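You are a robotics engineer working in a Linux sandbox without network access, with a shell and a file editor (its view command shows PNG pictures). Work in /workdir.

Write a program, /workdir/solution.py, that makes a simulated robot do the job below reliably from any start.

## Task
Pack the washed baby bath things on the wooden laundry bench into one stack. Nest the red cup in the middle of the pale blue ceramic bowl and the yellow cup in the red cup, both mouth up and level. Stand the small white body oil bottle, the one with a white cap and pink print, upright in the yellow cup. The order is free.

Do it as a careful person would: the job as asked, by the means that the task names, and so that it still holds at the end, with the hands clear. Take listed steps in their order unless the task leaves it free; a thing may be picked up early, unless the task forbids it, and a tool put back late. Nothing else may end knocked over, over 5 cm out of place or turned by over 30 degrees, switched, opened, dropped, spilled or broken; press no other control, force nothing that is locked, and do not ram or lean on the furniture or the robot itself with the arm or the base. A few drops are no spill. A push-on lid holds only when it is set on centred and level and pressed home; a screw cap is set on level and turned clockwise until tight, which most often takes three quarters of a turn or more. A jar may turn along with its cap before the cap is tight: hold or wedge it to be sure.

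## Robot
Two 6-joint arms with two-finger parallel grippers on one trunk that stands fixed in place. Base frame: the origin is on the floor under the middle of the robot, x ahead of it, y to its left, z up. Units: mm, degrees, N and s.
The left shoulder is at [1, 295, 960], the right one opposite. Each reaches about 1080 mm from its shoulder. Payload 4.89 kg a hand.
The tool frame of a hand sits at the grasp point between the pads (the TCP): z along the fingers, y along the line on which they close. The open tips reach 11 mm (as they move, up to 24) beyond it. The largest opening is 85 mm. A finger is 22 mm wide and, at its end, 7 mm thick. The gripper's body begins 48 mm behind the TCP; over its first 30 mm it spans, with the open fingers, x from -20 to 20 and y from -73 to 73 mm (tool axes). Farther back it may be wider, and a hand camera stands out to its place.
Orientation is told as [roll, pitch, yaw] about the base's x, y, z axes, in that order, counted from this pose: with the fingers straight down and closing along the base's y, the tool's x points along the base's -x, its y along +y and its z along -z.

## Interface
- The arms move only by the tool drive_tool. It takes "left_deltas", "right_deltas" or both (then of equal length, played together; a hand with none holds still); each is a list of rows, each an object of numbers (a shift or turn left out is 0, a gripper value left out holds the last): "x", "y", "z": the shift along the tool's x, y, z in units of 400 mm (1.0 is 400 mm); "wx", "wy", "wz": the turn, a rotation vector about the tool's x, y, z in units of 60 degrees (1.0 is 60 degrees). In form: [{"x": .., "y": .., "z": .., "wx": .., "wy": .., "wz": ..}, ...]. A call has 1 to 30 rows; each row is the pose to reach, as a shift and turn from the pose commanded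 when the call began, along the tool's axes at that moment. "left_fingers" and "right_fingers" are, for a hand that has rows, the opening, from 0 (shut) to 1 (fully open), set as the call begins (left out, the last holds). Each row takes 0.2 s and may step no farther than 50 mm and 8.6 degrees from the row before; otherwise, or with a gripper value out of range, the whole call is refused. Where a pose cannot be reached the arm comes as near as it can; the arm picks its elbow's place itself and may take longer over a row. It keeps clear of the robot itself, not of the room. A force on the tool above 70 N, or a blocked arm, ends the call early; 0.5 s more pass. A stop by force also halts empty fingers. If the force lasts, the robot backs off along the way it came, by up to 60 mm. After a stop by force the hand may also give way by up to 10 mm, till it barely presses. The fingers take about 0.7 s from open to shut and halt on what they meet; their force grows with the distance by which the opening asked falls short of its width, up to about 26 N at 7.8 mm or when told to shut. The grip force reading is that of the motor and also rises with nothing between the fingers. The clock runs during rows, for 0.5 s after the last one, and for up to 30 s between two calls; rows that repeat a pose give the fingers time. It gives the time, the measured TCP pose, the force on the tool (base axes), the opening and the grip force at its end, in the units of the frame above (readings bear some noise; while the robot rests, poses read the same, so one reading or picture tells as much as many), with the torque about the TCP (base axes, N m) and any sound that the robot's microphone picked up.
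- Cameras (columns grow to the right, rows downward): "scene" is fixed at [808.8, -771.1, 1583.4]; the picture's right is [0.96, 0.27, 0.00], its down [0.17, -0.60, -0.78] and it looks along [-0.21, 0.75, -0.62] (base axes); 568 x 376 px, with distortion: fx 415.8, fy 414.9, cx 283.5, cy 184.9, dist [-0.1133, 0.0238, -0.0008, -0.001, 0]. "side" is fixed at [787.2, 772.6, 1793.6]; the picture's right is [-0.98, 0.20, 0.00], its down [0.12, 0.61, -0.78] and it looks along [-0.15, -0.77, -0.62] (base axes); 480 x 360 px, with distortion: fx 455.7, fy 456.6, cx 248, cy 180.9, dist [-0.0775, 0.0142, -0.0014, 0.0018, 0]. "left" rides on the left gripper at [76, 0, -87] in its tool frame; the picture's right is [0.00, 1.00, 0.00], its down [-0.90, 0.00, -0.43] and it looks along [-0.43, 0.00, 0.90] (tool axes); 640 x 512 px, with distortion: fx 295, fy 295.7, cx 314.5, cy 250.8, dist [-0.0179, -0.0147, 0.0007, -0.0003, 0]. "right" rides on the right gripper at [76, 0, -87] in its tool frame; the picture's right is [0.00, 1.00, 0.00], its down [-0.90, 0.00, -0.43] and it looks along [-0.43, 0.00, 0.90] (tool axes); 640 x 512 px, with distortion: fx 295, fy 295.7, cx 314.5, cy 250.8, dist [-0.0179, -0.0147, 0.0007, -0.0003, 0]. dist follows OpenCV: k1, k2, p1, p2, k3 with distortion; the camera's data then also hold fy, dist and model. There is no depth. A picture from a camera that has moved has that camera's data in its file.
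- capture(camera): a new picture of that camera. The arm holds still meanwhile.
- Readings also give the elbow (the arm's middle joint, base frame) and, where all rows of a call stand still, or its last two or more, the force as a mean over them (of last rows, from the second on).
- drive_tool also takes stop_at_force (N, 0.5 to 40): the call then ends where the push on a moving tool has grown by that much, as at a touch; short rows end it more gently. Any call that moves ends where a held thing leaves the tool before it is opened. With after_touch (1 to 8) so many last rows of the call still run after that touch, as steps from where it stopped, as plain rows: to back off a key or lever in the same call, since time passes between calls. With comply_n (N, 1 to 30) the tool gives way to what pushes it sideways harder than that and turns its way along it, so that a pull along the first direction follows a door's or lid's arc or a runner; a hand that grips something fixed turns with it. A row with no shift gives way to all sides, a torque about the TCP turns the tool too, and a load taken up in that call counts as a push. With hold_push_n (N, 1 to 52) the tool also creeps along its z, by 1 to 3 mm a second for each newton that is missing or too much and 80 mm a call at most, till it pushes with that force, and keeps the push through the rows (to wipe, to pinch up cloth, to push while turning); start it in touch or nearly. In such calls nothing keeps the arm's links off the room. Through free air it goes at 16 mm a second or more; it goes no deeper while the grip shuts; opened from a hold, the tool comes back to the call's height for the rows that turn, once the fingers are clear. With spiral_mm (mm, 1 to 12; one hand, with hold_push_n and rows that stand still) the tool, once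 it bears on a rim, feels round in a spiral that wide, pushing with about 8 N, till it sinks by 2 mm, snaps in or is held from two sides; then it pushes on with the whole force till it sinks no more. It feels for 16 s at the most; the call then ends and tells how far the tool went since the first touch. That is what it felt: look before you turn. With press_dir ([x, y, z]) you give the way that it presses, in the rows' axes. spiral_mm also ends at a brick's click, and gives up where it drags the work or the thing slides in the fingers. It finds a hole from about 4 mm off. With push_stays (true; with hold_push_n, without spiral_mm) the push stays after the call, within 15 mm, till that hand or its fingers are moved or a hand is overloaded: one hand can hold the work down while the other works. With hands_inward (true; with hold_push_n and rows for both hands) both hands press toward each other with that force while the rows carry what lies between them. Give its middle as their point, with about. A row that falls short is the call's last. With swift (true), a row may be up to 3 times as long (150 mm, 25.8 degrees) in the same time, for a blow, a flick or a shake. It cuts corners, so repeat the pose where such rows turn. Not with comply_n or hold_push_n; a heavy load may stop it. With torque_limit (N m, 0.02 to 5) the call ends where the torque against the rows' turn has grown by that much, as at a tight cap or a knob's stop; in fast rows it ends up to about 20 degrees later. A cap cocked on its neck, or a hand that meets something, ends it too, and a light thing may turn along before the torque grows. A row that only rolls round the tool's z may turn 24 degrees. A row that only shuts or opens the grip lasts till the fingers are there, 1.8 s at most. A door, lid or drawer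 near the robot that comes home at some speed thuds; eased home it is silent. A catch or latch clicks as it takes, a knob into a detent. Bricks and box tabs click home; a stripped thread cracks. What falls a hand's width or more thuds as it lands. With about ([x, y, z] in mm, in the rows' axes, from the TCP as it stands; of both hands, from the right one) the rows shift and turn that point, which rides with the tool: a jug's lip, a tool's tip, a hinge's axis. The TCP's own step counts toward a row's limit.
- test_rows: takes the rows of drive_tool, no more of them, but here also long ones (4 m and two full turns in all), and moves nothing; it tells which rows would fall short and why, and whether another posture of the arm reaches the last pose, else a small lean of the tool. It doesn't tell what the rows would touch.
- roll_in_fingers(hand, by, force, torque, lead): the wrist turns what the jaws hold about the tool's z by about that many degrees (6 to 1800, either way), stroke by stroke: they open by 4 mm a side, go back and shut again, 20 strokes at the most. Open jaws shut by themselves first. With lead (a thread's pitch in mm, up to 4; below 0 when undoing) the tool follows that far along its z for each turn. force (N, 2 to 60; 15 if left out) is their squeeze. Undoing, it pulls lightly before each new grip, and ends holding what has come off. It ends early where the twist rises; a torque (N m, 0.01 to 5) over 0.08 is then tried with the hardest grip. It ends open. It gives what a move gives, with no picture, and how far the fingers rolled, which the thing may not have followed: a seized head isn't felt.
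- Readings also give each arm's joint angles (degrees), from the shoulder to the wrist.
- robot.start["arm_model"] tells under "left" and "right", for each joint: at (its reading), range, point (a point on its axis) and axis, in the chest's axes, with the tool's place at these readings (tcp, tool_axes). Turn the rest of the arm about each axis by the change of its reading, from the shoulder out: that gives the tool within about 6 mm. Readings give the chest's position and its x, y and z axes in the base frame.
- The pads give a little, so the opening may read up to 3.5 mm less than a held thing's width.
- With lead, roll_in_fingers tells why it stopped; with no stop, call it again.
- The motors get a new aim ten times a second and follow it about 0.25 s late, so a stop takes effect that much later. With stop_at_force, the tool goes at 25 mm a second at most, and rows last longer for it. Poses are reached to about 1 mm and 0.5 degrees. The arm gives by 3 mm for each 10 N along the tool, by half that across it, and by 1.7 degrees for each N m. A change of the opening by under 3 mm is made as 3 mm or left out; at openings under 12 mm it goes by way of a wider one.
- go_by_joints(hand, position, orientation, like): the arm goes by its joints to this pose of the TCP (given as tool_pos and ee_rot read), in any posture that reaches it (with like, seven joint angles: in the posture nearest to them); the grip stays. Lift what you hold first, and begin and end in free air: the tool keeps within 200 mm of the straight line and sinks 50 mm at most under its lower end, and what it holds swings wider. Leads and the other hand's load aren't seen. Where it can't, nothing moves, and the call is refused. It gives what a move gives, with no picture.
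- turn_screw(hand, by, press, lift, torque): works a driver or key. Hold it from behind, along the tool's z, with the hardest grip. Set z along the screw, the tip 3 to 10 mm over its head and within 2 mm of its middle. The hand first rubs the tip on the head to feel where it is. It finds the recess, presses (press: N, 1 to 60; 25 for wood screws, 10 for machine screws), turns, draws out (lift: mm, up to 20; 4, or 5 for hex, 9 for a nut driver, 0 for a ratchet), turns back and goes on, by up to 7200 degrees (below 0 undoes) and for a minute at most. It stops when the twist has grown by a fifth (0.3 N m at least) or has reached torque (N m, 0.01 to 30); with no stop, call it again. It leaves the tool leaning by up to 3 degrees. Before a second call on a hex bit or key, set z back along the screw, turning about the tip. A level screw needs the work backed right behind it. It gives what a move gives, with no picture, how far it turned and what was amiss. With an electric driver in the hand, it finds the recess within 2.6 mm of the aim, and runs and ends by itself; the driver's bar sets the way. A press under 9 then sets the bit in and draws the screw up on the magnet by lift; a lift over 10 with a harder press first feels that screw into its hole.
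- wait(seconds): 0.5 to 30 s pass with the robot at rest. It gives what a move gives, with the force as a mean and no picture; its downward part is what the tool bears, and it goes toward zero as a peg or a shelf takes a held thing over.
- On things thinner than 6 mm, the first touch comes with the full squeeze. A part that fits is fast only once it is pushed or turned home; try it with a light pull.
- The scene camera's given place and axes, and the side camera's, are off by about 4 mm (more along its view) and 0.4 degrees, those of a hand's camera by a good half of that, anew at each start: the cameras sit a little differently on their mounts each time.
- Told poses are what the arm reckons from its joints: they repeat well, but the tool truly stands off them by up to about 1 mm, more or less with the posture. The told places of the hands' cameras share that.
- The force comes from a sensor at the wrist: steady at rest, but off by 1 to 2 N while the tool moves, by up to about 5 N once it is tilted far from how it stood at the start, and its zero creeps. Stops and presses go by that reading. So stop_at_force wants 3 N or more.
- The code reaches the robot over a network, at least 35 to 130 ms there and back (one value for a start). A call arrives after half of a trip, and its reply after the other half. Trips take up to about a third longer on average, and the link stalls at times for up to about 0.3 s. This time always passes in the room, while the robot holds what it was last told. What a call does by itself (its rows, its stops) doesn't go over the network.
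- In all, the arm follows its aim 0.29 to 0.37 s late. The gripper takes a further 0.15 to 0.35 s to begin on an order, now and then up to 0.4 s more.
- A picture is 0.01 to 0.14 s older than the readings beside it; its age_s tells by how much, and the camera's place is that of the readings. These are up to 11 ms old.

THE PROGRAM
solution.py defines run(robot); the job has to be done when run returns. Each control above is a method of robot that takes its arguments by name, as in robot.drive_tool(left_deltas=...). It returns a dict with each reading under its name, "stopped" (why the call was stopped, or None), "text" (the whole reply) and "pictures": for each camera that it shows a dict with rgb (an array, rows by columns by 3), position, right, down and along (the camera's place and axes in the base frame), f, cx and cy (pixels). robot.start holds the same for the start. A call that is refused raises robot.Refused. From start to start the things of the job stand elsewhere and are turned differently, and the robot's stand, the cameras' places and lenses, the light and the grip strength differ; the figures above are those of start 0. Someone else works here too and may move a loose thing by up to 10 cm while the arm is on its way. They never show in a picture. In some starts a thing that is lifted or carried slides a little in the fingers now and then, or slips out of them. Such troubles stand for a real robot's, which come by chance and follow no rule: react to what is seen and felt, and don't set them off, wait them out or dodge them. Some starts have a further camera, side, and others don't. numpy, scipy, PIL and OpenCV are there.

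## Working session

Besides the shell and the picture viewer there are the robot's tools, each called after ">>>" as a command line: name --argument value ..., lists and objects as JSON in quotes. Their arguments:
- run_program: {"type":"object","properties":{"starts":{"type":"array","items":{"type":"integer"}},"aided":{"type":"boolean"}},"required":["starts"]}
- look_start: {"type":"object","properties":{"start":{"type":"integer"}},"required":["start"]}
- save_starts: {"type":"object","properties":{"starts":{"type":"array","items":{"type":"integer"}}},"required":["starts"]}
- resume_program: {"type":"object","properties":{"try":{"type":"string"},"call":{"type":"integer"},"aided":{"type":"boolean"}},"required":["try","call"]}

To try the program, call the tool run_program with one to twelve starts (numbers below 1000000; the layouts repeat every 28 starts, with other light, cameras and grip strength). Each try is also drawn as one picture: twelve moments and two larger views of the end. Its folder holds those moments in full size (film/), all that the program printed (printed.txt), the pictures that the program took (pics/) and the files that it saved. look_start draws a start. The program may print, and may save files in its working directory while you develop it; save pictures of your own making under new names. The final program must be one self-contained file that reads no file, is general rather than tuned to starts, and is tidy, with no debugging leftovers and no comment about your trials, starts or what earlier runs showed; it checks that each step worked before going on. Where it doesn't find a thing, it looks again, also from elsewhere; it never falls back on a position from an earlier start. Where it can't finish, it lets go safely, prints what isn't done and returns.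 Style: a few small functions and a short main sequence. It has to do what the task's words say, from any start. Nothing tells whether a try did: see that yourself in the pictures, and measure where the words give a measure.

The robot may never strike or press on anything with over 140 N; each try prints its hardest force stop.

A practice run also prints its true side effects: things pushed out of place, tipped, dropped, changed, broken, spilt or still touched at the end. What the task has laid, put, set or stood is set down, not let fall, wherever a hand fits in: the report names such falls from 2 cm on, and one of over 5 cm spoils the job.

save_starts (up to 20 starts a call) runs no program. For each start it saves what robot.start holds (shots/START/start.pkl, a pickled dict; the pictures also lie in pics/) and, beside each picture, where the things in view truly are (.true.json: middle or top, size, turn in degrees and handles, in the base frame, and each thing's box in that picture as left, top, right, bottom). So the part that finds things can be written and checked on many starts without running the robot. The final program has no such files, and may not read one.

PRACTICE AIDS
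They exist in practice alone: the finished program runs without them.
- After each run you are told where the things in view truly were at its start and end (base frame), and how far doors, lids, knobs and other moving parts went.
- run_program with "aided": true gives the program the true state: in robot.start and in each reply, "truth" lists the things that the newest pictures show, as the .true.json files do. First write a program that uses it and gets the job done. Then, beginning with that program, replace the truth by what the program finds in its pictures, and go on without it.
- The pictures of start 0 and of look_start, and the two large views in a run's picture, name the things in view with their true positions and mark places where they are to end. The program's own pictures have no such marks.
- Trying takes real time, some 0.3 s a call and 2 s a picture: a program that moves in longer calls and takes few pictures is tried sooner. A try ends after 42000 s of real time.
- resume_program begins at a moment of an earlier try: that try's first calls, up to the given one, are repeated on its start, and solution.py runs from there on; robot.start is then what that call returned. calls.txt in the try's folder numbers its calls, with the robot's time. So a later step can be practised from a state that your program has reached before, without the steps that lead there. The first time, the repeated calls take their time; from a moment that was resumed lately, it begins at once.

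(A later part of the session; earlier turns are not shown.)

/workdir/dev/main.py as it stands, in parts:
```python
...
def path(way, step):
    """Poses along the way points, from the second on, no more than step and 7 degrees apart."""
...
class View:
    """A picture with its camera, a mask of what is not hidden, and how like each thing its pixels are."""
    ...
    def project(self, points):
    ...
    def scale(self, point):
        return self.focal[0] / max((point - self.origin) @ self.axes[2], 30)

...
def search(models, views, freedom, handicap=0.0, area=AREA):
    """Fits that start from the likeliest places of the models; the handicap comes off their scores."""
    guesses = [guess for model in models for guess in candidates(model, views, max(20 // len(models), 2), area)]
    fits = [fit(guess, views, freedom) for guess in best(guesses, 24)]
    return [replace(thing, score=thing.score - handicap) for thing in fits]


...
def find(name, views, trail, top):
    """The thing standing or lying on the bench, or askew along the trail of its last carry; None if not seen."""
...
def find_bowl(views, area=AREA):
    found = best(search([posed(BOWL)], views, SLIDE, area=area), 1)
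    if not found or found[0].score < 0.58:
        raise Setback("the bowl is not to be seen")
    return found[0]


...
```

>>> run_program --starts '[318,319,320,321,322,323,324,325,326]' --aided false

```text
start 318: the program ran to its end; ended at 215 s after 97 calls; force stops 0; side effects: none; picture: runs/023_start318/film.png
truly, at the start (base frame, mm): stacking cup middle [913.0, 160.0, 923.0], turned 0.0 degrees; rinse bowl middle [777.0, 107.0, 930.0], turned 161.0 degrees; stacking cup middle [746.0, -49.0, 923.0], turned 157.0 degrees; travel bottle middle [916.0, 82.0, 952.0], turned -151.0 degrees; yellow cup top [746.0, -49.0, 904.0], turned 157.0 degrees; leather shoe middle [794.0, 372.0, 949.0], turned 2.0 degrees
truly, at the end (base frame, mm): stacking cup middle [776.0, 107.0, 927.0], turned 28.0 degrees; rinse bowl middle [777.0, 107.0, 930.0], turned 161.0 degrees; stacking cup middle [776.0, 107.0, 931.0], turned 167.0 degrees; travel bottle middle [776.0, 108.0, 964.0], turned -151.0 degrees; yellow cup top [776.0, 107.0, 912.0], turned 167.0 degrees
truly, parts that move: battery tester button slides from 0 (shut) to 3 (open) mm: -0 at the start, -0 to -0 on the way, -0 at the end; tester slot spring slides from 0 (shut) to 4 (open) mm: -0 at the start, -0 to -0 on the way, -0 at the end; polishing brush turns from 0 (shut) to 360 (open) degrees: -0 at the start, -0 to -0 on the way, -0 at the end; battery charger switch slides from 0 (shut) to 12 (open) mm: 0 at the start, 0 to 0 on the way, 0 at the end; detector test button slides from 0 (shut) to 3 (open) mm: -0 at the start, -0 to -0 on the way, -0 at the end; detector battery lid turns from 0 (shut) to 105 (open) degrees: -0 at the start, -0 to -0 on the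 way, -0 at the end; charger left slot spring slides from 0 (shut) to 4 (open) mm: -0 at the start, -0 to -0 on the way, -0 at the end; charger right slot spring slides from 0 (shut) to 4 (open) mm: -0 at the start, -0 to -0 on the way, -0 at the end
Looking again: the red cup slipped out of the fingers.
The stack is complete.

start 319: the program ran to its end; ended at 160 s after 73 calls; force stops 0; side effects: none; picture: runs/023_start319/film.png
truly, at the start (base frame, mm): stacking cup middle [813.0, 160.0, 923.0], turned 0.0 degrees; rinse bowl middle [654.0, 122.0, 930.0], turned 149.0 degrees; stacking cup middle [657.0, -11.0, 923.0], turned -177.0 degrees; travel bottle middle [637.0, -97.0, 952.0], turned -130.0 degrees; yellow cup top [657.0, -11.0, 904.0], turned -177.0 degrees; travel bottle cap middle [637.0, -97.0, 999.0], turned -130.0 degrees; leather shoe middle [694.0, 372.0, 949.0], turned 2.0 degrees; leather shoe middle [801.0, 362.0, 949.0], turned 2.0 degrees; alkaline battery middle [760.0, -205.0, 911.0], turned -90.0 degrees; tester slot spring middle [776.0, -130.0, 926.0], slid to -0.0 (shut 0.0, open 4.0); rechargeable battery middle [760.0, -260.0, 911.0], turned -90.0 degrees; battery tray middle [760.0, -260.0, 906.0], turned -90.0 degrees; battery tester button middle [786.0, -82.0, 921.0], slid to -0.0 (shut 0.0, open 3.0)
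truly, at the end (base frame, mm): stacking cup middle [654.0, 121.0, 927.0], turned 35.0 degrees; rinse bowl middle [654.0, 122.0, 930.0], turned 149.0 degrees; stacking cup middle [654.0, 121.0, 931.0], turned -125.0 degrees; travel bottle middle [649.0, 123.0, 964.0], turned -115.0 degrees; yellow cup top [654.0, 121.0, 912.0], turned -125.0 degrees; leather shoe middle [694.0, 372.0, 949.0], turned 2.0 degrees
truly, parts that move: tester slot spring slides from 0 (shut) to 4 (open) mm: -0 at the start, -0 to -0 on the way, -0 at the end; battery tester button slides from 0 (shut) to 3 (open) mm: -0 at the start, -0 to -0 on the way, -0 at the end; polishing brush turns from 0 (shut) to 360 (open) degrees: -0 at the start, -0 to -0 on the way, -0 at the end; battery charger switch slides from 0 (shut) to 12 (open) mm: 0 at the start, 0 to 0 on the way, 0 at the end; charger left slot spring slides from 0 (shut) to 4 (open) mm: -0 at the start, -0 to -0 on the way, -0 at the end; charger right slot spring slides from 0 (shut) to 4 (open) mm: -0 at the start, -0 to -0 on the way, -0 at the end; detector battery lid turns from 0 (shut) to 105 (open) degrees: -0 at the start, -0 to -0 on the way, -0 at the end; detector test button slides from 0 (shut) to 3 (open) mm: -0 at the start, -0 to -0 on the way, -0 at the end
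The stack is complete.

start 320: the program ran to its end; ended at 179 s after 77 calls; force stops 0; side effects: none; picture: runs/023_start320/film.png
truly, at the start (base frame, mm): stacking cup middle [863.0, 110.0, 923.0], turned 0.0 degrees; rinse bowl middle [695.0, 61.0, 930.0], turned 40.0 degrees; stacking cup middle [712.0, -216.0, 923.0], turned -44.0 degrees; travel bottle middle [668.0, -67.0, 952.0], turned 163.0 degrees; yellow cup top [712.0, -216.0, 904.0], turned -44.0 degrees; travel bottle cap middle [668.0, -67.0, 999.0], turned 163.0 degrees; tester slot spring middle [826.0, -180.0, 926.0], slid to -0.0 (shut 0.0, open 4.0); alkaline battery middle [810.0, -255.0, 911.0], turned -90.0 degrees; battery tester button middle [836.0, -132.0, 921.0], slid to -0.0 (shut 0.0, open 3.0); rechargeable battery middle [810.0, -310.0, 911.0], turned -90.0 degrees; battery tray middle [810.0, -310.0, 906.0], turned -90.0 degrees; battery tester middle [852.0, -150.0, 915.0], turned -90.0 degrees; rechargeable battery middle [810.0, -365.0, 911.0], turned -90.0 degrees
truly, at the end (base frame, mm): stacking cup middle [694.0, 58.0, 927.0], turned -75.0 degrees; rinse bowl middle [695.0, 60.0, 930.0], turned 40.0 degrees; stacking cup middle [694.0, 58.0, 931.0], turned -25.0 degrees; travel bottle middle [694.0, 58.0, 964.0], turned 178.0 degrees; yellow cup top [694.0, 58.0, 912.0], turned -25.0 degrees; leather shoe middle [744.0, 322.0, 949.0], turned 2.0 degrees
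truly, parts that move: tester slot spring slides from 0 (shut) to 4 (open) mm: -0 at the start, -0 to -0 on the way, -0 at the end; battery tester button slides from 0 (shut) to 3 (open) mm: -0 at the start, -0 to -0 on the way, -0 at the end; polishing brush turns from 0 (shut) to 360 (open) degrees: -0 at the start, -0 to -0 on the way, -0 at the end; battery charger switch slides from 0 (shut) to 12 (open) mm: 0 at the start, 0 to 0 on the way, 0 at the end; shoe polisher switch slides from 0 (shut) to 12 (open) mm: 0 at the start, 0 to 0 on the way, 0 at the end; detector test button slides from 0 (shut) to 3 (open) mm: -0 at the start, -0 to -0 on the way, -0 at the end; detector battery lid turns from 0 (shut) to 105 (open) degrees: -0 at the start, -0 to -0 on the way, -0 at the end; charger left slot spring slides from 0 (shut) to 4 (open) mm: -0 at the start, -0 to -0 on the way, -0 at the end
The stack is complete.

start 321: the program ran to its end; ended at 204 s after 91 calls; force stops 0; side effects: none; picture: runs/023_start321/film.png
truly, at the start (base frame, mm): stacking cup middle [885.0, 39.0, 923.0], turned 116.0 degrees; rinse bowl middle [717.0, 139.0, 930.0], turned -97.0 degrees; stacking cup middle [729.0, -51.0, 923.0], turned -97.0 degrees; travel bottle middle [1009.0, 92.0, 952.0], turned 4.0 degrees; yellow cup top [729.0, -51.0, 904.0], turned -97.0 degrees; leather shoe middle [744.0, 372.0, 949.0], turned 2.0 degrees; leather shoe middle [851.0, 362.0, 949.0], turned 2.0 degrees
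truly, at the end (base frame, mm): stacking cup middle [716.0, 139.0, 927.0], turned 136.0 degrees; rinse bowl middle [716.0, 140.0, 930.0], turned -97.0 degrees; stacking cup middle [716.0, 139.0, 931.0], turned -70.0 degrees; travel bottle middle [717.0, 138.0, 964.0], turned -20.0 degrees; yellow cup top [716.0, 139.0, 912.0], turned -70.0 degrees; leather shoe middle [744.0, 372.0, 949.0], turned 2.0 degrees
truly, parts that move: battery tester button slides from 0 (shut) to 3 (open) mm: -0 at the start, -0 to -0 on the way, -0 at the end; tester slot spring slides from 0 (shut) to 4 (open) mm: -0 at the start, -0 to -0 on the way, -0 at the end; battery charger switch slides from 0 (shut) to 12 (open) mm: 0 at the start, 0 to 0 on the way, 0 at the end; polishing brush turns from 0 (shut) to 360 (open) degrees: -0 at the start, -0 to -0 on the way, -0 at the end; detector test button slides from 0 (shut) to 3 (open) mm: -0 at the start, -0 to -0 on the way, -0 at the end; detector battery lid turns from 0 (shut) to 105 (open) degrees: -0 at the start, -0 to -0 on the way, -0 at the end; charger left slot spring slides from 0 (shut) to 4 (open) mm: -0 at the start, -0 to -0 on the way, -0 at the end; charger right slot spring slides from 0 (shut) to 4 (open) mm: -0 at the start, -0 to -0 on the way, -0 at the end
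Looking again: the red cup is not where it was.
The stack is complete.

start 322: the program ran to its end; ended at 162 s after 74 calls; force stops 0; side effects: none; picture: runs/023_start322/film.png
truly, at the start (base frame, mm): stacking cup middle [863.0, 110.0, 923.0], turned 0.0 degrees; rinse bowl middle [730.0, 83.0, 930.0], turned -20.0 degrees; stacking cup middle [660.0, -353.0, 923.0], turned -13.0 degrees; travel bottle middle [921.0, -51.0, 952.0], turned -37.0 degrees; yellow cup top [660.0, -353.0, 904.0], turned -13.0 degrees
truly, at the end (base frame, mm): stacking cup middle [728.0, 83.0, 927.0], turned -30.0 degrees; rinse bowl middle [728.0, 84.0, 930.0], turned -19.0 degrees; stacking cup middle [728.0, 83.0, 931.0], turned 30.0 degrees; travel bottle middle [728.0, 83.0, 964.0], turned -26.0 degrees; yellow cup top [728.0, 83.0, 912.0], turned 30.0 degrees; leather shoe middle [744.0, 322.0, 949.0], turned 2.0 degrees
truly, parts that move: polishing brush turns from 0 (shut) to 360 (open) degrees: -0 at the start, -0 to -0 on the way, -0 at the end; battery tester button slides from 0 (shut) to 3 (open) mm: -0 at the start, -0 to -0 on the way, -0 at the end; tester slot spring slides from 0 (shut) to 4 (open) mm: -0 at the start, -0 to -0 on the way, -0 at the end; shoe polisher switch slides from 0 (shut) to 12 (open) mm: 0 at the start, 0 to 0 on the way, 0 at the end; detector test button slides from 0 (shut) to 3 (open) mm: -0 at the start, -0 to -0 on the way, -0 at the end; detector battery lid turns from 0 (shut) to 105 (open) degrees: -0 at the start, -0 to -0 on the way, -0 at the end; battery charger switch slides from 0 (shut) to 12 (open) mm: 0 at the start, 0 to 0 on the way, 0 at the end; charger left slot spring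 slides from 0 (shut) to 4 (open) mm: -0 at the start, -0 to -0 on the way, -0 at the end
The stack is complete.

start 323: the program ran to its end; ended at 163 s after 76 calls; force stops 0; side effects: none; picture: runs/023_start323/film.png
truly, at the start (base frame, mm): stacking cup middle [863.0, 110.0, 923.0], turned 0.0 degrees; rinse bowl middle [703.0, 58.0, 930.0], turned 100.0 degrees; stacking cup middle [703.0, -135.0, 923.0], turned 91.0 degrees; travel bottle middle [1008.0, -147.0, 952.0], turned -41.0 degrees; yellow cup top [703.0, -135.0, 904.0], turned 91.0 degrees; alkaline battery middle [810.0, -255.0, 911.0], turned -90.0 degrees; rechargeable battery middle [810.0, -310.0, 911.0], turned -90.0 degrees; battery tray middle [810.0, -310.0, 906.0], turned -90.0 degrees; rechargeable battery middle [810.0, -365.0, 911.0], turned -90.0 degrees
truly, at the end (base frame, mm): stacking cup middle [703.0, 58.0, 927.0], turned -30.0 degrees; rinse bowl middle [702.0, 59.0, 930.0], turned 100.0 degrees; stacking cup middle [703.0, 58.0, 931.0], turned 109.0 degrees; travel bottle middle [700.0, 58.0, 964.0], turned -32.0 degrees; yellow cup top [703.0, 58.0, 912.0], turned 109.0 degrees; leather shoe middle [744.0, 322.0, 949.0], turned 2.0 degrees
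truly, parts that move: polishing brush turns from 0 (shut) to 360 (open) degrees: -0 at the start, -0 to -0 on the way, -0 at the end; battery tester button slides from 0 (shut) to 3 (open) mm: -0 at the start, -0 to -0 on the way, -0 at the end; tester slot spring slides from 0 (shut) to 4 (open) mm: -0 at the start, -0 to -0 on the way, -0 at the end; battery charger switch slides from 0 (shut) to 12 (open) mm: 0 at the start, 0 to 0 on the way, 0 at the end; shoe polisher switch slides from 0 (shut) to 12 (open) mm: 0 at the start, 0 to 0 on the way, 0 at the end; charger left slot spring slides from 0 (shut) to 4 (open) mm: -0 at the start, -0 to -0 on the way, -0 at the end; detector test button slides from 0 (shut) to 3 (open) mm: -0 at the start, -0 to -0 on the way, -0 at the end; detector battery lid turns from 0 (shut) to 105 (open) degrees: -0 at the start, -0 to -0 on the way, -0 at the end
The stack is complete.

start 324: the program ran to its end; ended at 169 s after 75 calls; force stops 0; side effects: none; picture: runs/023_start324/film.png
truly, at the start (base frame, mm): stacking cup middle [885.0, -1.0, 923.0], turned 96.0 degrees; rinse bowl middle [714.0, -43.0, 930.0], turned 143.0 degrees; stacking cup middle [683.0, -276.0, 923.0], turned -161.0 degrees; travel bottle middle [868.0, 75.0, 952.0], turned -19.0 degrees; yellow cup top [683.0, -276.0, 904.0], turned -161.0 degrees; leather shoe middle [744.0, 272.0, 949.0], turned 2.0 degrees
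truly, at the end (base frame, mm): stacking cup middle [715.0, -43.0, 927.0], turned 60.0 degrees; rinse bowl middle [714.0, -44.0, 930.0], turned 143.0 degrees; stacking cup middle [715.0, -43.0, 931.0], turned -145.0 degrees; travel bottle middle [717.0, -43.0, 964.0], turned 21.0 degrees; yellow cup top [715.0, -43.0, 912.0], turned -145.0 degrees
truly, parts that move: polishing brush turns from 0 (shut) to 360 (open) degrees: -0 at the start, -0 to -0 on the way, -0 at the end; shoe polisher switch slides from 0 (shut) to 12 (open) mm: 0 at the start, 0 to 0 on the way, 0 at the end; tester slot spring slides from 0 (shut) to 4 (open) mm: -0 at the start, -0 to -0 on the way, -0 at the end; battery tester button slides from 0 (shut) to 3 (open) mm: -0 at the start, -0 to -0 on the way, -0 at the end; detector test button slides from 0 (shut) to 3 (open) mm: -0 at the start, -0 to -0 on the way, -0 at the end; detector battery lid turns from 0 (shut) to 105 (open) degrees: -0 at the start, -0 to -0 on the way, -0 at the end; battery charger switch slides from 0 (shut) to 12 (open) mm: 0 at the start, 0 to 0 on the way, 0 at the end; charger left slot spring slides from 0 (shut) to 4 (open) mm: -0 at the start, -0 to -0 on the way, -0 at the end
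The stack is complete.

start 325: the program ran to its end; ended at 154 s after 75 calls; force stops 0; side effects: none; picture: runs/023_start325/film.png
truly, at the start (base frame, mm): stacking cup middle [863.0, 160.0, 923.0], turned 0.0 degrees; rinse bowl middle [694.0, 102.0, 930.0], turned -39.0 degrees; stacking cup middle [682.0, -59.0, 923.0], turned -101.0 degrees; travel bottle middle [1000.0, 109.0, 952.0], turned 57.0 degrees; yellow cup top [682.0, -59.0, 904.0], turned -101.0 degrees
truly, at the end (base frame, mm): stacking cup middle [694.0, 100.0, 927.0], turned -75.0 degrees; rinse bowl middle [694.0, 101.0, 930.0], turned -39.0 degrees; stacking cup middle [694.0, 100.0, 931.0], turned -89.0 degrees; travel bottle middle [693.0, 101.0, 964.0], turned 62.0 degrees; yellow cup top [694.0, 100.0, 912.0], turned -89.0 degrees; leather shoe middle [744.0, 372.0, 949.0], turned 2.0 degrees
truly, parts that move: battery tester button slides from 0 (shut) to 3 (open) mm: -0 at the start, -0 to -0 on the way, -0 at the end; tester slot spring slides from 0 (shut) to 4 (open) mm: -0 at the start, -0 to -0 on the way, -0 at the end; battery charger switch slides from 0 (shut) to 12 (open) mm: 0 at the start, 0 to 0 on the way, 0 at the end; polishing brush turns from 0 (shut) to 360 (open) degrees: -0 at the start, -0 to -0 on the way, -0 at the end; charger left slot spring slides from 0 (shut) to 4 (open) mm: -0 at the start, -0 to -0 on the way, -0 at the end; charger right slot spring slides from 0 (shut) to 4 (open) mm: -0 at the start, -0 to -0 on the way, -0 at the end; detector test button slides from 0 (shut) to 3 (open) mm: -0 at the start, -0 to -0 on the way, -0 at the end; detector battery lid turns from 0 (shut) to 105 (open)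 degrees: -0 at the start, -0 to -0 on the way, -0 at the end
The stack is complete.

start 326: the program ran to its end; ended at 176 s after 77 calls; force stops 0; side effects: none; picture: runs/023_start326/film.png
truly, at the start (base frame, mm): stacking cup middle [913.0, 160.0, 923.0], turned 0.0 degrees; rinse bowl middle [736.0, 109.0, 930.0], turned 25.0 degrees; stacking cup middle [715.0, -230.0, 923.0], turned 164.0 degrees; travel bottle middle [878.0, 13.0, 952.0], turned 37.0 degrees; yellow cup top [715.0, -230.0, 904.0], turned 164.0 degrees; leather shoe middle [794.0, 372.0, 949.0], turned 2.0 degrees
truly, at the end (base frame, mm): stacking cup middle [736.0, 107.0, 927.0], turned -76.0 degrees; rinse bowl middle [735.0, 109.0, 930.0], turned 25.0 degrees; stacking cup middle [737.0, 107.0, 931.0], turned -166.0 degrees; travel bottle middle [738.0, 107.0, 964.0], turned 42.0 degrees; yellow cup top [737.0, 107.0, 912.0], turned -166.0 degrees
truly, parts that move: battery tester button slides from 0 (shut) to 3 (open) mm: -0 at the start, -0 to -0 on the way, -0 at the end; tester slot spring slides from 0 (shut) to 4 (open) mm: -0 at the start, -0 to -0 on the way, -0 at the end; polishing brush turns from 0 (shut) to 360 (open) degrees: -0 at the start, -0 to -0 on the way, -0 at the end; battery charger switch slides from 0 (shut) to 12 (open) mm: 0 at the start, 0 to 0 on the way, 0 at the end; detector test button slides from 0 (shut) to 3 (open) mm: -0 at the start, -0 to -0 on the way, -0 at the end; detector battery lid turns from 0 (shut) to 105 (open) degrees: -0 at the start, -0 to -0 on the way, -0 at the end; charger left slot spring slides from 0 (shut) to 4 (open) mm: -0 at the start, -0 to -0 on the way, -0 at the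 end; charger right slot spring slides from 0 (shut) to 4 (open) mm: -0 at the start, -0 to -0 on the way, -0 at the end
The stack is complete.
```

>>> run_program --starts '[327,328,329,330,331,332,333,334,335]' --aided false

```text
start 327: the program ran to its end; ended at 176 s after 77 calls; force stops 0; side effects: none; picture: runs/024_start327/film.png
truly, at the start (base frame, mm): stacking cup middle [863.0, 110.0, 923.0], turned 0.0 degrees; rinse bowl middle [737.0, -11.0, 930.0], turned -71.0 degrees; stacking cup middle [678.0, -313.0, 923.0], turned 59.0 degrees; travel bottle middle [952.0, 38.0, 952.0], turned 31.0 degrees; yellow cup top [678.0, -313.0, 904.0], turned 59.0 degrees; leather shoe middle [744.0, 322.0, 949.0], turned 2.0 degrees
truly, at the end (base frame, mm): stacking cup middle [736.0, -10.0, 927.0], turned -91.0 degrees; rinse bowl middle [737.0, -11.0, 930.0], turned -71.0 degrees; stacking cup middle [736.0, -10.0, 931.0], turned 75.0 degrees; travel bottle middle [737.0, -9.0, 964.0], turned 22.0 degrees; yellow cup top [736.0, -10.0, 912.0], turned 75.0 degrees; leather shoe middle [744.0, 322.0, 949.0], turned 2.0 degrees
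truly, parts that move: polishing brush turns from 0 (shut) to 360 (open) degrees: -0 at the start, -0 to -0 on the way, -0 at the end; battery tester button slides from 0 (shut) to 3 (open) mm: -0 at the start, -0 to -0 on the way, -0 at the end; battery charger switch slides from 0 (shut) to 12 (open) mm: 0 at the start, 0 to 0 on the way, 0 at the end; shoe polisher switch slides from 0 (shut) to 12 (open) mm: 0 at the start, 0 to 0 on the way, 0 at the end; tester slot spring slides from 0 (shut) to 4 (open) mm: -0 at the start, -0 to -0 on the way, -0 at the end; detector test button slides from 0 (shut) to 3 (open) mm: -0 at the start, -0 to -0 on the way, -0 at the end; detector battery lid turns from 0 (shut) to 105 (open) degrees: -0 at the start, -0 to -0 on the way, -0 at the end; charger left slot spring slides from 0 (shut) to 4 (open) mm: -0 at the start, -0 to -0 on the way, -0 at the end
The stack is complete.

start 328: the program ran to its end; ended at 160 s after 77 calls; force stops 0; side effects: none; picture: runs/024_start328/film.png
truly, at the start (base frame, mm): stacking cup middle [913.0, 110.0, 923.0], turned 0.0 degrees; rinse bowl middle [764.0, 2.0, 930.0], turned 50.0 degrees; stacking cup middle [707.0, -251.0, 923.0], turned -1.0 degrees; travel bottle middle [916.0, -34.0, 952.0], turned -74.0 degrees; yellow cup top [707.0, -251.0, 904.0], turned -1.0 degrees; leather shoe middle [794.0, 322.0, 949.0], turned 2.0 degrees
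truly, at the end (base frame, mm): stacking cup middle [762.0, 1.0, 927.0], turned -74.0 degrees; rinse bowl middle [762.0, 3.0, 930.0], turned 50.0 degrees; stacking cup middle [762.0, 1.0, 931.0], turned 30.0 degrees; travel bottle middle [758.0, -2.0, 964.0], turned -78.0 degrees; yellow cup top [762.0, 1.0, 912.0], turned 30.0 degrees
truly, parts that move: battery tester button slides from 0 (shut) to 3 (open) mm: -0 at the start, -0 to -0 on the way, -0 at the end; polishing brush turns from 0 (shut) to 360 (open) degrees: -0 at the start, -0 to -0 on the way, -0 at the end; tester slot spring slides from 0 (shut) to 4 (open) mm: -0 at the start, -0 to -0 on the way, -0 at the end; detector test button slides from 0 (shut) to 3 (open) mm: -0 at the start, -0 to -0 on the way, -0 at the end; detector battery lid turns from 0 (shut) to 105 (open) degrees: -0 at the start, -0 to -0 on the way, -0 at the end; battery charger switch slides from 0 (shut) to 12 (open) mm: 0 at the start, 0 to 0 on the way, 0 at the end; shoe polisher switch slides from 0 (shut) to 12 (open) mm: 0 at the start, 0 to 0 on the way, 0 at the end; charger left slot spring slides from 0 (shut) to 4 (open) mm: -0 at the start, -0 to -0 on the way, -0 at the end
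The stack is complete.

start 329: the program ran to its end; ended at 175 s after 77 calls; force stops 0; side effects: none; picture: runs/024_start329/film.png
truly, at the start (base frame, mm): stacking cup middle [883.0, 6.0, 923.0], turned 56.0 degrees; rinse bowl middle [703.0, -85.0, 930.0], turned 169.0 degrees; stacking cup middle [701.0, -253.0, 923.0], turned -12.0 degrees; travel bottle middle [794.0, 102.0, 952.0], turned 171.0 degrees; yellow cup top [701.0, -253.0, 904.0], turned -12.0 degrees; travel bottle cap middle [794.0, 102.0, 999.0], turned 171.0 degrees; rechargeable battery middle [810.0, -310.0, 911.0], turned -90.0 degrees; alkaline battery middle [810.0, -255.0, 911.0], turned -90.0 degrees; leather shoe middle [744.0, 322.0, 949.0], turned 2.0 degrees; rechargeable battery middle [810.0, -365.0, 911.0], turned -90.0 degrees; battery tray middle [810.0, -310.0, 906.0], turned -90.0 degrees
truly, at the end (base frame, mm): stacking cup middle [703.0, -85.0, 927.0], turned 42.0 degrees; rinse bowl middle [703.0, -85.0, 930.0], turned 169.0 degrees; stacking cup middle [703.0, -86.0, 931.0], turned 5.0 degrees; travel bottle middle [703.0, -84.0, 964.0], turned 152.0 degrees; yellow cup top [703.0, -86.0, 912.0], turned 5.0 degrees; leather shoe middle [744.0, 322.0, 949.0], turned 2.0 degrees
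truly, parts that move: polishing brush turns from 0 (shut) to 360 (open) degrees: -0 at the start, -0 to -0 on the way, -0 at the end; battery tester button slides from 0 (shut) to 3 (open) mm: -0 at the start, -0 to -0 on the way, -0 at the end; tester slot spring slides from 0 (shut) to 4 (open) mm: -0 at the start, -0 to -0 on the way, -0 at the end; battery charger switch slides from 0 (shut) to 12 (open) mm: 0 at the start, 0 to 0 on the way, 0 at the end; shoe polisher switch slides from 0 (shut) to 12 (open) mm: 0 at the start, 0 to 0 on the way, 0 at the end; charger left slot spring slides from 0 (shut) to 4 (open) mm: -0 at the start, -0 to -0 on the way, -0 at the end; detector test button slides from 0 (shut) to 3 (open) mm: -0 at the start, -0 to -0 on the way, -0 at the end; detector battery lid turns from 0 (shut) to 105 (open) degrees: -0 at the start, -0 to -0 on the way, -0 at the end
The stack is complete.

start 330: the program ran to its end; ended at 159 s after 75 calls; force stops 0; side effects: none; picture: runs/024_start330/film.png
truly, at the start (base frame, mm): stacking cup middle [871.0, 39.0, 923.0], turned 96.0 degrees; rinse bowl middle [708.0, 32.0, 930.0], turned -40.0 degrees; stacking cup middle [663.0, -275.0, 923.0], turned -58.0 degrees; travel bottle middle [674.0, -120.0, 952.0], turned -25.0 degrees; yellow cup top [663.0, -275.0, 904.0], turned -58.0 degrees; travel bottle cap middle [674.0, -120.0, 999.0], turned -25.0 degrees
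truly, at the end (base frame, mm): stacking cup middle [708.0, 31.0, 927.0], turned 101.0 degrees; rinse bowl middle [708.0, 32.0, 930.0], turned -40.0 degrees; stacking cup middle [708.0, 31.0, 931.0], turned -35.0 degrees; travel bottle middle [707.0, 31.0, 964.0], turned -15.0 degrees; yellow cup top [708.0, 31.0, 912.0], turned -35.0 degrees; leather shoe middle [744.0, 322.0, 949.0], turned 2.0 degrees
truly, parts that move: polishing brush turns from 0 (shut) to 360 (open) degrees: -0 at the start, -0 to -0 on the way, -0 at the end; battery tester button slides from 0 (shut) to 3 (open) mm: -0 at the start, -0 to -0 on the way, -0 at the end; tester slot spring slides from 0 (shut) to 4 (open) mm: -0 at the start, -0 to -0 on the way, -0 at the end; battery charger switch slides from 0 (shut) to 12 (open) mm: 0 at the start, 0 to 0 on the way, 0 at the end; shoe polisher switch slides from 0 (shut) to 12 (open) mm: 0 at the start, 0 to 0 on the way, 0 at the end; charger left slot spring slides from 0 (shut) to 4 (open) mm: -0 at the start, -0 to -0 on the way, -0 at the end; detector test button slides from 0 (shut) to 3 (open) mm: -0 at the start, -0 to -0 on the way, -0 at the end; detector battery lid turns from 0 (shut) to 105 (open) degrees: -0 at the start, -0 to -0 on the way, -0 at the end
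The stack is complete.

start 331: the program ran to its end; ended at 207 s after 93 calls; force stops 0; side effects: none; picture: runs/024_start331/film.png
truly, at the start (base frame, mm): stacking cup middle [886.0, -78.0, 923.0], turned 104.0 degrees; rinse bowl middle [690.0, -141.0, 930.0], turned -139.0 degrees; stacking cup middle [709.0, -361.0, 923.0], turned 17.0 degrees; travel bottle middle [886.0, -298.0, 952.0], turned 66.0 degrees; yellow cup top [709.0, -361.0, 904.0], turned 17.0 degrees
truly, at the end (base frame, mm): stacking cup middle [689.0, -140.0, 927.0], turned 39.0 degrees; rinse bowl middle [690.0, -141.0, 930.0], turned -139.0 degrees; stacking cup middle [689.0, -141.0, 931.0], turned 44.0 degrees; travel bottle middle [685.0, -145.0, 964.0], turned 94.0 degrees; yellow cup top [689.0, -141.0, 912.0], turned 44.0 degrees
truly, parts that move: polishing brush turns from 0 (shut) to 360 (open) degrees: -0 at the start, -0 to -0 on the way, -0 at the end; shoe polisher switch slides from 0 (shut) to 12 (open) mm: 0 at the start, 0 to 0 on the way, 0 at the end; battery charger switch slides from 0 (shut) to 12 (open) mm: 0 at the start, 0 to 0 on the way, 0 at the end; tester slot spring slides from 0 (shut) to 4 (open) mm: -0 at the start, -0 to -0 on the way, -0 at the end; battery tester button slides from 0 (shut) to 3 (open) mm: -0 at the start, -0 to -0 on the way, -0 at the end; detector test button slides from 0 (shut) to 3 (open) mm: -0 at the start, -0 to -0 on the way, -0 at the end; detector battery lid turns from 0 (shut) to 105 (open) degrees: -0 at the start, -0 to -0 on the way, -0 at the end; charger left slot spring slides from 0 (shut) to 4 (open) mm: -0 at the start, -0 to -0 on the way, -0 at the end
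Looking again: the red cup is not where it was.
The stack is complete.

start 332: the program ran to its end; ended at 170 s after 77 calls; force stops 0; side effects: none; picture: runs/024_start332/film.png
truly, at the start (base frame, mm): stacking cup middle [863.0, 160.0, 923.0], turned 0.0 degrees; rinse bowl middle [716.0, 47.0, 930.0], turned 48.0 degrees; stacking cup middle [669.0, -188.0, 923.0], turned -42.0 degrees; travel bottle middle [999.0, 114.0, 952.0], turned -145.0 degrees; yellow cup top [669.0, -188.0, 904.0], turned -42.0 degrees
truly, at the end (base frame, mm): stacking cup middle [717.0, 47.0, 927.0], turned 46.0 degrees; rinse bowl middle [716.0, 47.0, 930.0], turned 48.0 degrees; stacking cup middle [717.0, 47.0, 931.0], turned -20.0 degrees; travel bottle middle [717.0, 46.0, 964.0], turned -140.0 degrees; yellow cup top [717.0, 47.0, 912.0], turned -20.0 degrees; leather shoe middle [744.0, 372.0, 949.0], turned 2.0 degrees
truly, parts that move: battery tester button slides from 0 (shut) to 3 (open) mm: -0 at the start, -0 to -0 on the way, -0 at the end; tester slot spring slides from 0 (shut) to 4 (open) mm: -0 at the start, -0 to -0 on the way, -0 at the end; battery charger switch slides from 0 (shut) to 12 (open) mm: 0 at the start, 0 to 0 on the way, 0 at the end; polishing brush turns from 0 (shut) to 360 (open) degrees: -0 at the start, -0 to -0 on the way, -0 at the end; detector test button slides from 0 (shut) to 3 (open) mm: -0 at the start, -0 to -0 on the way, -0 at the end; detector battery lid turns from 0 (shut) to 105 (open) degrees: -0 at the start, -0 to -0 on the way, -0 at the end; shoe polisher switch slides from 0 (shut) to 12 (open) mm: 0 at the start, 0 to 0 on the way, 0 at the end; charger left slot spring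 slides from 0 (shut) to 4 (open) mm: -0 at the start, -0 to -0 on the way, -0 at the end
The stack is complete.

start 333: the program ran to its end; ended at 163 s after 75 calls; force stops 0; side effects: none; picture: runs/024_start333/film.png
truly, at the start (base frame, mm): stacking cup middle [724.0, 159.0, 923.0], turned -48.0 degrees; rinse bowl middle [738.0, 31.0, 930.0], turned 176.0 degrees; stacking cup middle [704.0, -174.0, 923.0], turned -178.0 degrees; travel bottle middle [991.0, -97.0, 952.0], turned 100.0 degrees; yellow cup top [704.0, -174.0, 904.0], turned -178.0 degrees
truly, at the end (base frame, mm): stacking cup middle [738.0, 30.0, 927.0], turned -3.0 degrees; rinse bowl middle [738.0, 30.0, 930.0], turned 176.0 degrees; stacking cup middle [738.0, 30.0, 931.0], turned -152.0 degrees; travel bottle middle [739.0, 31.0, 964.0], turned 111.0 degrees; yellow cup top [738.0, 30.0, 912.0], turned -152.0 degrees; leather shoe middle [744.0, 372.0, 949.0], turned 2.0 degrees
truly, parts that move: battery tester button slides from 0 (shut) to 3 (open) mm: -0 at the start, -0 to -0 on the way, -0 at the end; tester slot spring slides from 0 (shut) to 4 (open) mm: -0 at the start, -0 to -0 on the way, -0 at the end; battery charger switch slides from 0 (shut) to 12 (open) mm: 0 at the start, 0 to 0 on the way, 0 at the end; polishing brush turns from 0 (shut) to 360 (open) degrees: -0 at the start, -0 to -0 on the way, -0 at the end; charger left slot spring slides from 0 (shut) to 4 (open) mm: -0 at the start, -0 to -0 on the way, -0 at the end; charger right slot spring slides from 0 (shut) to 4 (open) mm: -0 at the start, -0 to -0 on the way, -0 at the end; detector test button slides from 0 (shut) to 3 (open) mm: -0 at the start, -0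 to -0 on the way, -0 at the end; detector battery lid turns from 0 (shut) to 105 (open) degrees: -0 at the start, -0 to -0 on the way, -0 at the end
The stack is complete.

start 334: the program ran to its end; ended at 199 s after 93 calls; force stops 0; side effects: none; picture: runs/024_start334/film.png
truly, at the start (base frame, mm): stacking cup middle [863.0, 110.0, 923.0], turned 0.0 degrees; rinse bowl middle [692.0, 49.0, 930.0], turned -145.0 degrees; stacking cup middle [664.0, -147.0, 923.0], turned -151.0 degrees; travel bottle middle [913.0, -37.0, 952.0], turned 65.0 degrees; yellow cup top [664.0, -147.0, 904.0], turned -151.0 degrees; leather shoe middle [744.0, 322.0, 949.0], turned 2.0 degrees; tester slot spring middle [826.0, -180.0, 926.0], slid to -0.0 (shut 0.0, open 4.0); alkaline battery middle [810.0, -255.0, 911.0], turned -90.0 degrees; battery tester button middle [836.0, -132.0, 921.0], slid to -0.0 (shut 0.0, open 3.0); rechargeable battery middle [810.0, -310.0, 911.0], turned -90.0 degrees; battery tray middle [810.0, -310.0, 906.0], turned -90.0 degrees; battery tester middle [852.0, -150.0, 915.0], turned -90.0 degrees; rechargeable battery middle [810.0, -365.0, 911.0], turned -90.0 degrees; leather shoe middle [851.0, 312.0, 949.0], turned 2.0 degrees; travel bottle cap middle [913.0, -37.0, 999.0], turned 65.0 degrees
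truly, at the end (base frame, mm): stacking cup middle [691.0, 46.0, 927.0], turned -41.0 degrees; rinse bowl middle [691.0, 48.0, 930.0], turned -145.0 degrees; stacking cup middle [691.0, 46.0, 931.0], turned -131.0 degrees; travel bottle middle [691.0, 46.0, 964.0], turned 75.0 degrees; yellow cup top [691.0, 46.0, 912.0], turned -131.0 degrees; leather shoe middle [744.0, 322.0, 949.0], turned 2.0 degrees
truly, parts that move: tester slot spring slides from 0 (shut) to 4 (open) mm: -0 at the start, -0 to -0 on the way, -0 at the end; battery tester button slides from 0 (shut) to 3 (open) mm: -0 at the start, -0 to -0 on the way, -0 at the end; polishing brush turns from 0 (shut) to 360 (open) degrees: -0 at the start, -0 to -0 on the way, -0 at the end; battery charger switch slides from 0 (shut) to 12 (open) mm: 0 at the start, 0 to 0 on the way, 0 at the end; shoe polisher switch slides from 0 (shut) to 12 (open) mm: 0 at the start, 0 to 0 on the way, 0 at the end; charger left slot spring slides from 0 (shut) to 4 (open) mm: -0 at the start, -0 to -0 on the way, -0 at the end; detector test button slides from 0 (shut) to 3 (open) mm: -0 at the start, -0 to -0 on the way, -0 at the end; detector battery lid turns from 0 (shut) to 105 (open) degrees: -0 at the start, -0 to -0 on the way, -0 at the end
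Looking again: the yellow cup is not where it was.
The stack is complete.

start 335: the program ran to its end; ended at 206 s after 93 calls; force stops 0; side effects: none; picture: runs/024_start335/film.png
truly, at the start (base frame, mm): stacking cup middle [863.0, 60.0, 923.0], turned 0.0 degrees; rinse bowl middle [711.0, -23.0, 930.0], turned 10.0 degrees; stacking cup middle [713.0, -410.0, 923.0], turned 62.0 degrees; travel bottle middle [942.0, -243.0, 952.0], turned -91.0 degrees; yellow cup top [713.0, -410.0, 904.0], turned 62.0 degrees; leather shoe middle [744.0, 272.0, 949.0], turned 2.0 degrees
truly, at the end (base frame, mm): stacking cup middle [712.0, -23.0, 927.0], turned -6.0 degrees; rinse bowl middle [711.0, -23.0, 930.0], turned 10.0 degrees; stacking cup middle [712.0, -23.0, 931.0], turned 87.0 degrees; travel bottle middle [711.0, -23.0, 964.0], turned -85.0 degrees; yellow cup top [712.0, -23.0, 912.0], turned 87.0 degrees
truly, parts that move: polishing brush turns from 0 (shut) to 360 (open) degrees: -0 at the start, -0 to -0 on the way, -0 at the end; shoe polisher switch slides from 0 (shut) to 12 (open) mm: 0 at the start, 0 to 0 on the way, 0 at the end; tester slot spring slides from 0 (shut) to 4 (open) mm: -0 at the start, -0 to -0 on the way, -0 at the end; battery tester button slides from 0 (shut) to 3 (open) mm: -0 at the start, -0 to -0 on the way, -0 at the end; detector test button slides from 0 (shut) to 3 (open) mm: -0 at the start, -0 to -0 on the way, -0 at the end; detector battery lid turns from 0 (shut) to 105 (open) degrees: -0 at the start, -0 to -0 on the way, -0 at the end; battery charger switch slides from 0 (shut) to 12 (open) mm: 0 at the start, 0 to 0 on the way, 0 at the end; charger left slot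 spring slides from 0 (shut) to 4 (open) mm: -0 at the start, -0 to -0 on the way, -0 at the end
Looking again: the red cup is not where it was.
The stack is complete.
```

View /workdir/runs/023_start318/film.png

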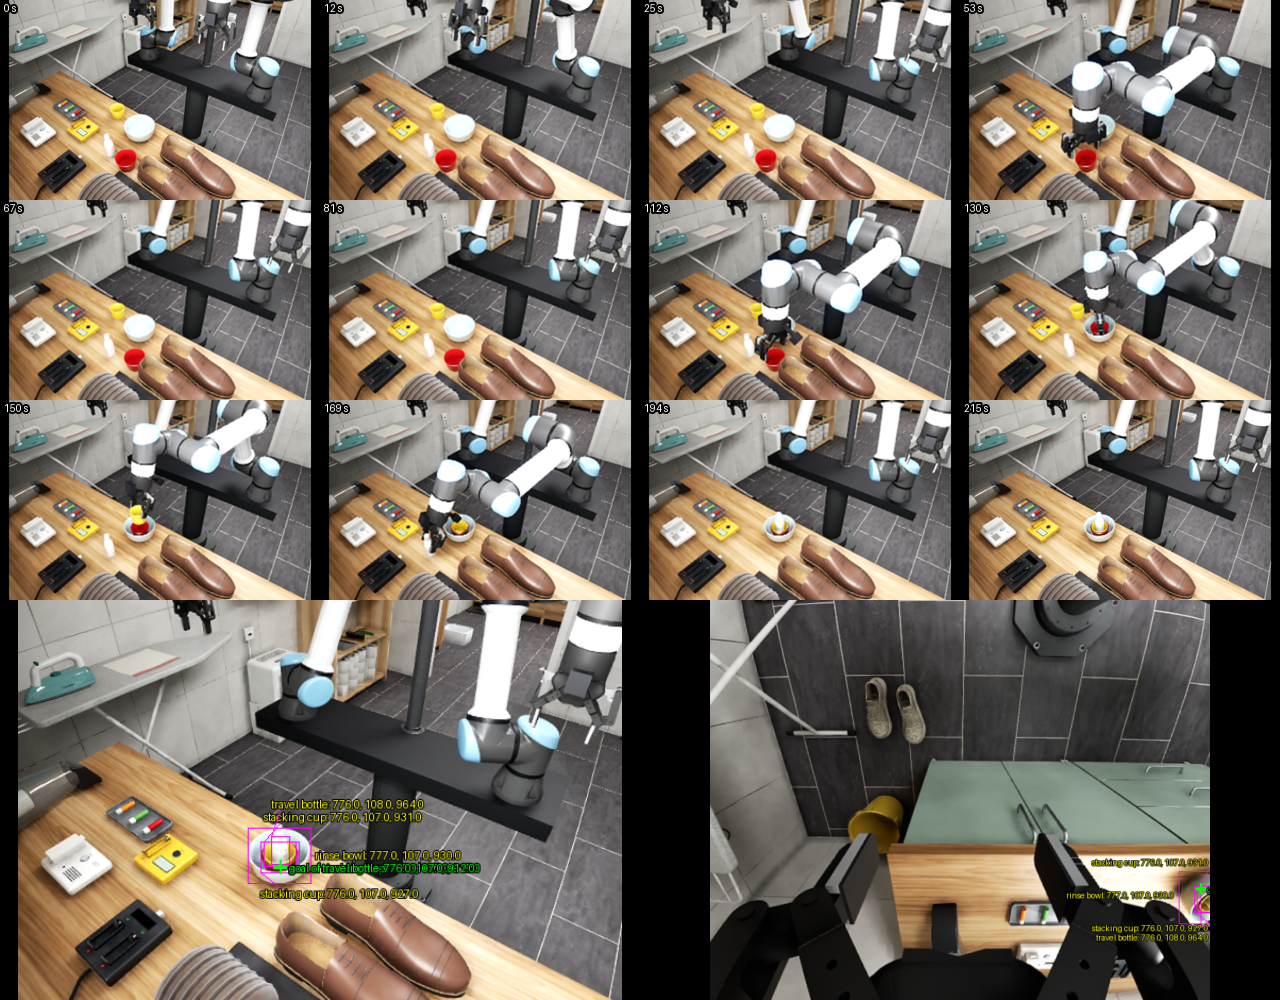

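```bash
cd /workdir/dev && export OMP_NUM_THREADS=1 && cat > fin.py <<'EOF'
import glob, json, cv2, numpy as np, os, re
import main as M
def load(p):
    j=json.load(open(p[:-4]+'.json')); j['rgb']=cv2.imread(p)[...,::-1].copy()
    for k in ('position','right','down','along'): j[k]=np.array(j[k],float)
    return j
dirs=sorted(glob.glob('/workdir/runs/02[234]_start3*'),key=lambda d:d[-3:])
tiles=[]
for d in dirs:
    pics=sorted(p for p in glob.glob(d+'/pics/*.png') if re.search('left|right',p))
    last=[load(p) for p in pics[-6:]]
    views=[M.View(last[i]) for i in (0,2,3,5)]
    bowl=M.find_bowl(views)
    pic=last[3]; v=views[2]
    c=v.project(bowl.foot+[0,0,50]); s=v.scale(bowl.foot)*105
    A=np.float32([[90/s,0,90-90/s*c[0]],[0,90/s,90-90/s*c[1]]])
    t=cv2.warpAffine(pic['rgb'][...,::-1].copy(),A,(180,180),flags=cv2.INTER_CUBIC)
    cv2.putText(t,d[-3:],(3,16),0,0.55,(0,255,0),2); tiles.append(t)
cv2.imwrite('ends.png',np.vstack([np.hstack(tiles[i:i+7]) for i in range(0,28,7)]))
# where the cup stood in the first survey and in the second
for d in dirs:
    text=open(d+'/printed.txt').read()
    m=re.search(r'the (\w+ cup) (is not where|slipped)',text)
    if not m: continue
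    pics=sorted(p for p in glob.glob(d+'/pics/*.png') if re.search('left|right',p) and not os.path.basename(p).startswith('000'))[2:]
    L=[load(p) for p in pics]
    high=[i for i in range(len(L)-5) if all('left' in os.path.basename(p) for p in pics[i:i+3]) and all('right' in os.path.basename(p) for p in pics[i+3:i+6]) and all(x['position'][2]>1290 for x in L[i:i+6])]
    at=[]
    for i in high[:2]:
        th=M.find(m[1],[M.View(L[i+k]) for k in (0,2,3,5)],None,None); at.append(th.middle)
    print(d[-3:],m[1],m[2],at[0].round(),at[1].round(),'moved',round(np.linalg.norm(at[1]-at[0])))
EOF
timeout 500 python fin.py; cmp /workdir/solution.py /workdir/dev/main.py && cmp /workdir/solution.py /workdir/runs/024_start335/solution.py && echo same
```

```text
309 red cup is not where [802. -58. 922.] [724. -64. 922.] moved 78
310 yellow cup is not where [ 664. -161.  922.] [ 719. -231.  922.] moved 89
311 red cup is not where [860. 108. 922.] [845.  32. 922.] moved 77
312 yellow cup is not where [ 606. -216.  922.] [ 664. -257.  922.] moved 71
313 yellow cup is not where [ 738. -191.  922.] [ 793. -158.  922.] moved 64
314 red cup is not where [814.  62. 922.] [734.  93. 922.] moved 86
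316 red cup is not where [863. 161. 922.] [807. 158. 922.] moved 57
318 red cup slipped [913. 160. 922.] [892. 183. 922.] moved 31
321 red cup is not where [883.  38. 922.] [833.  61. 922.] moved 55
331 red cup is not where [883. -80. 922.] [831. -98. 922.] moved 55
334 yellow cup is not where [ 666. -151.  922.] [ 682. -220.  922.] moved 71
335 red cup is not where [862.  58. 922.] [803.  26. 922.] moved 68
same
```

View /workdir/dev/ends.png

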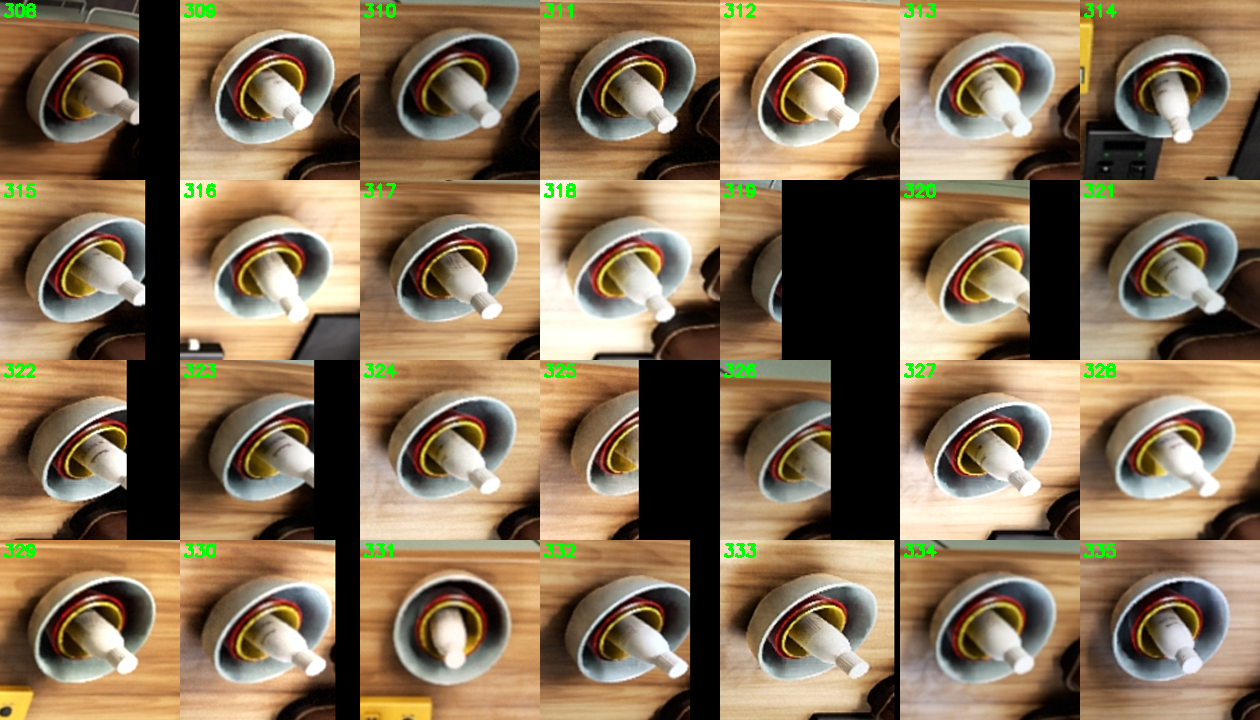

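```bash
cd /workdir/dev && export OMP_NUM_THREADS=1 && python - <<'EOF'
import glob, json, cv2, numpy as np, re
import main as M
def load(p):
    j=json.load(open(p[:-4]+'.json')); j['rgb']=cv2.imread(p)[...,::-1].copy()
    for k in ('position','right','down','along'): j[k]=np.array(j[k],float)
    return j
tiles=[]
for n,xy in ((319,(654,122)),(320,(695,60)),(322,(728,84)),(323,(702,59)),(325,(694,101)),(326,(735,109))):
    d=glob.glob(f'/workdir/runs/02[234]_start{n}')[0]
    pic=load(sorted(glob.glob(d+'/pics/*left.png'))[-3]); v=M.View(pic)
    p=np.r_[xy,950.]; c=v.project(p); s=v.scale(p)*90
    A=np.float32([[100/s,0,100-100/s*c[0]],[0,100/s,100-100/s*c[1]]])
    t=cv2.warpAffine(pic['rgb'][...,::-1].copy(),A,(200,200),flags=cv2.INTER_CUBIC)
    cv2.putText(t,str(n),(3,16),0,0.55,(0,255,0),2); tiles.append(t)
cv2.imwrite('ends2.png',np.hstack(tiles))
EOF
```

```text
(no output)
```

View /workdir/dev/ends2.png

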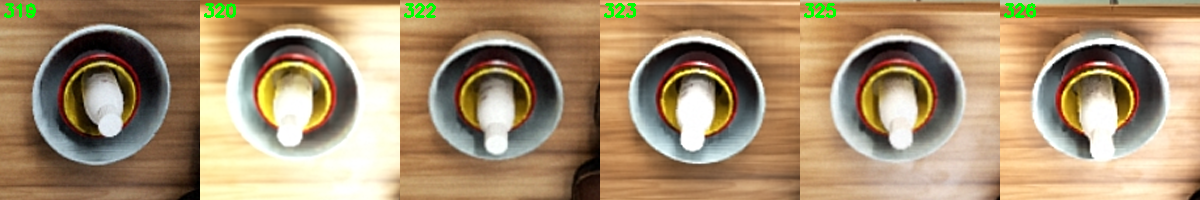

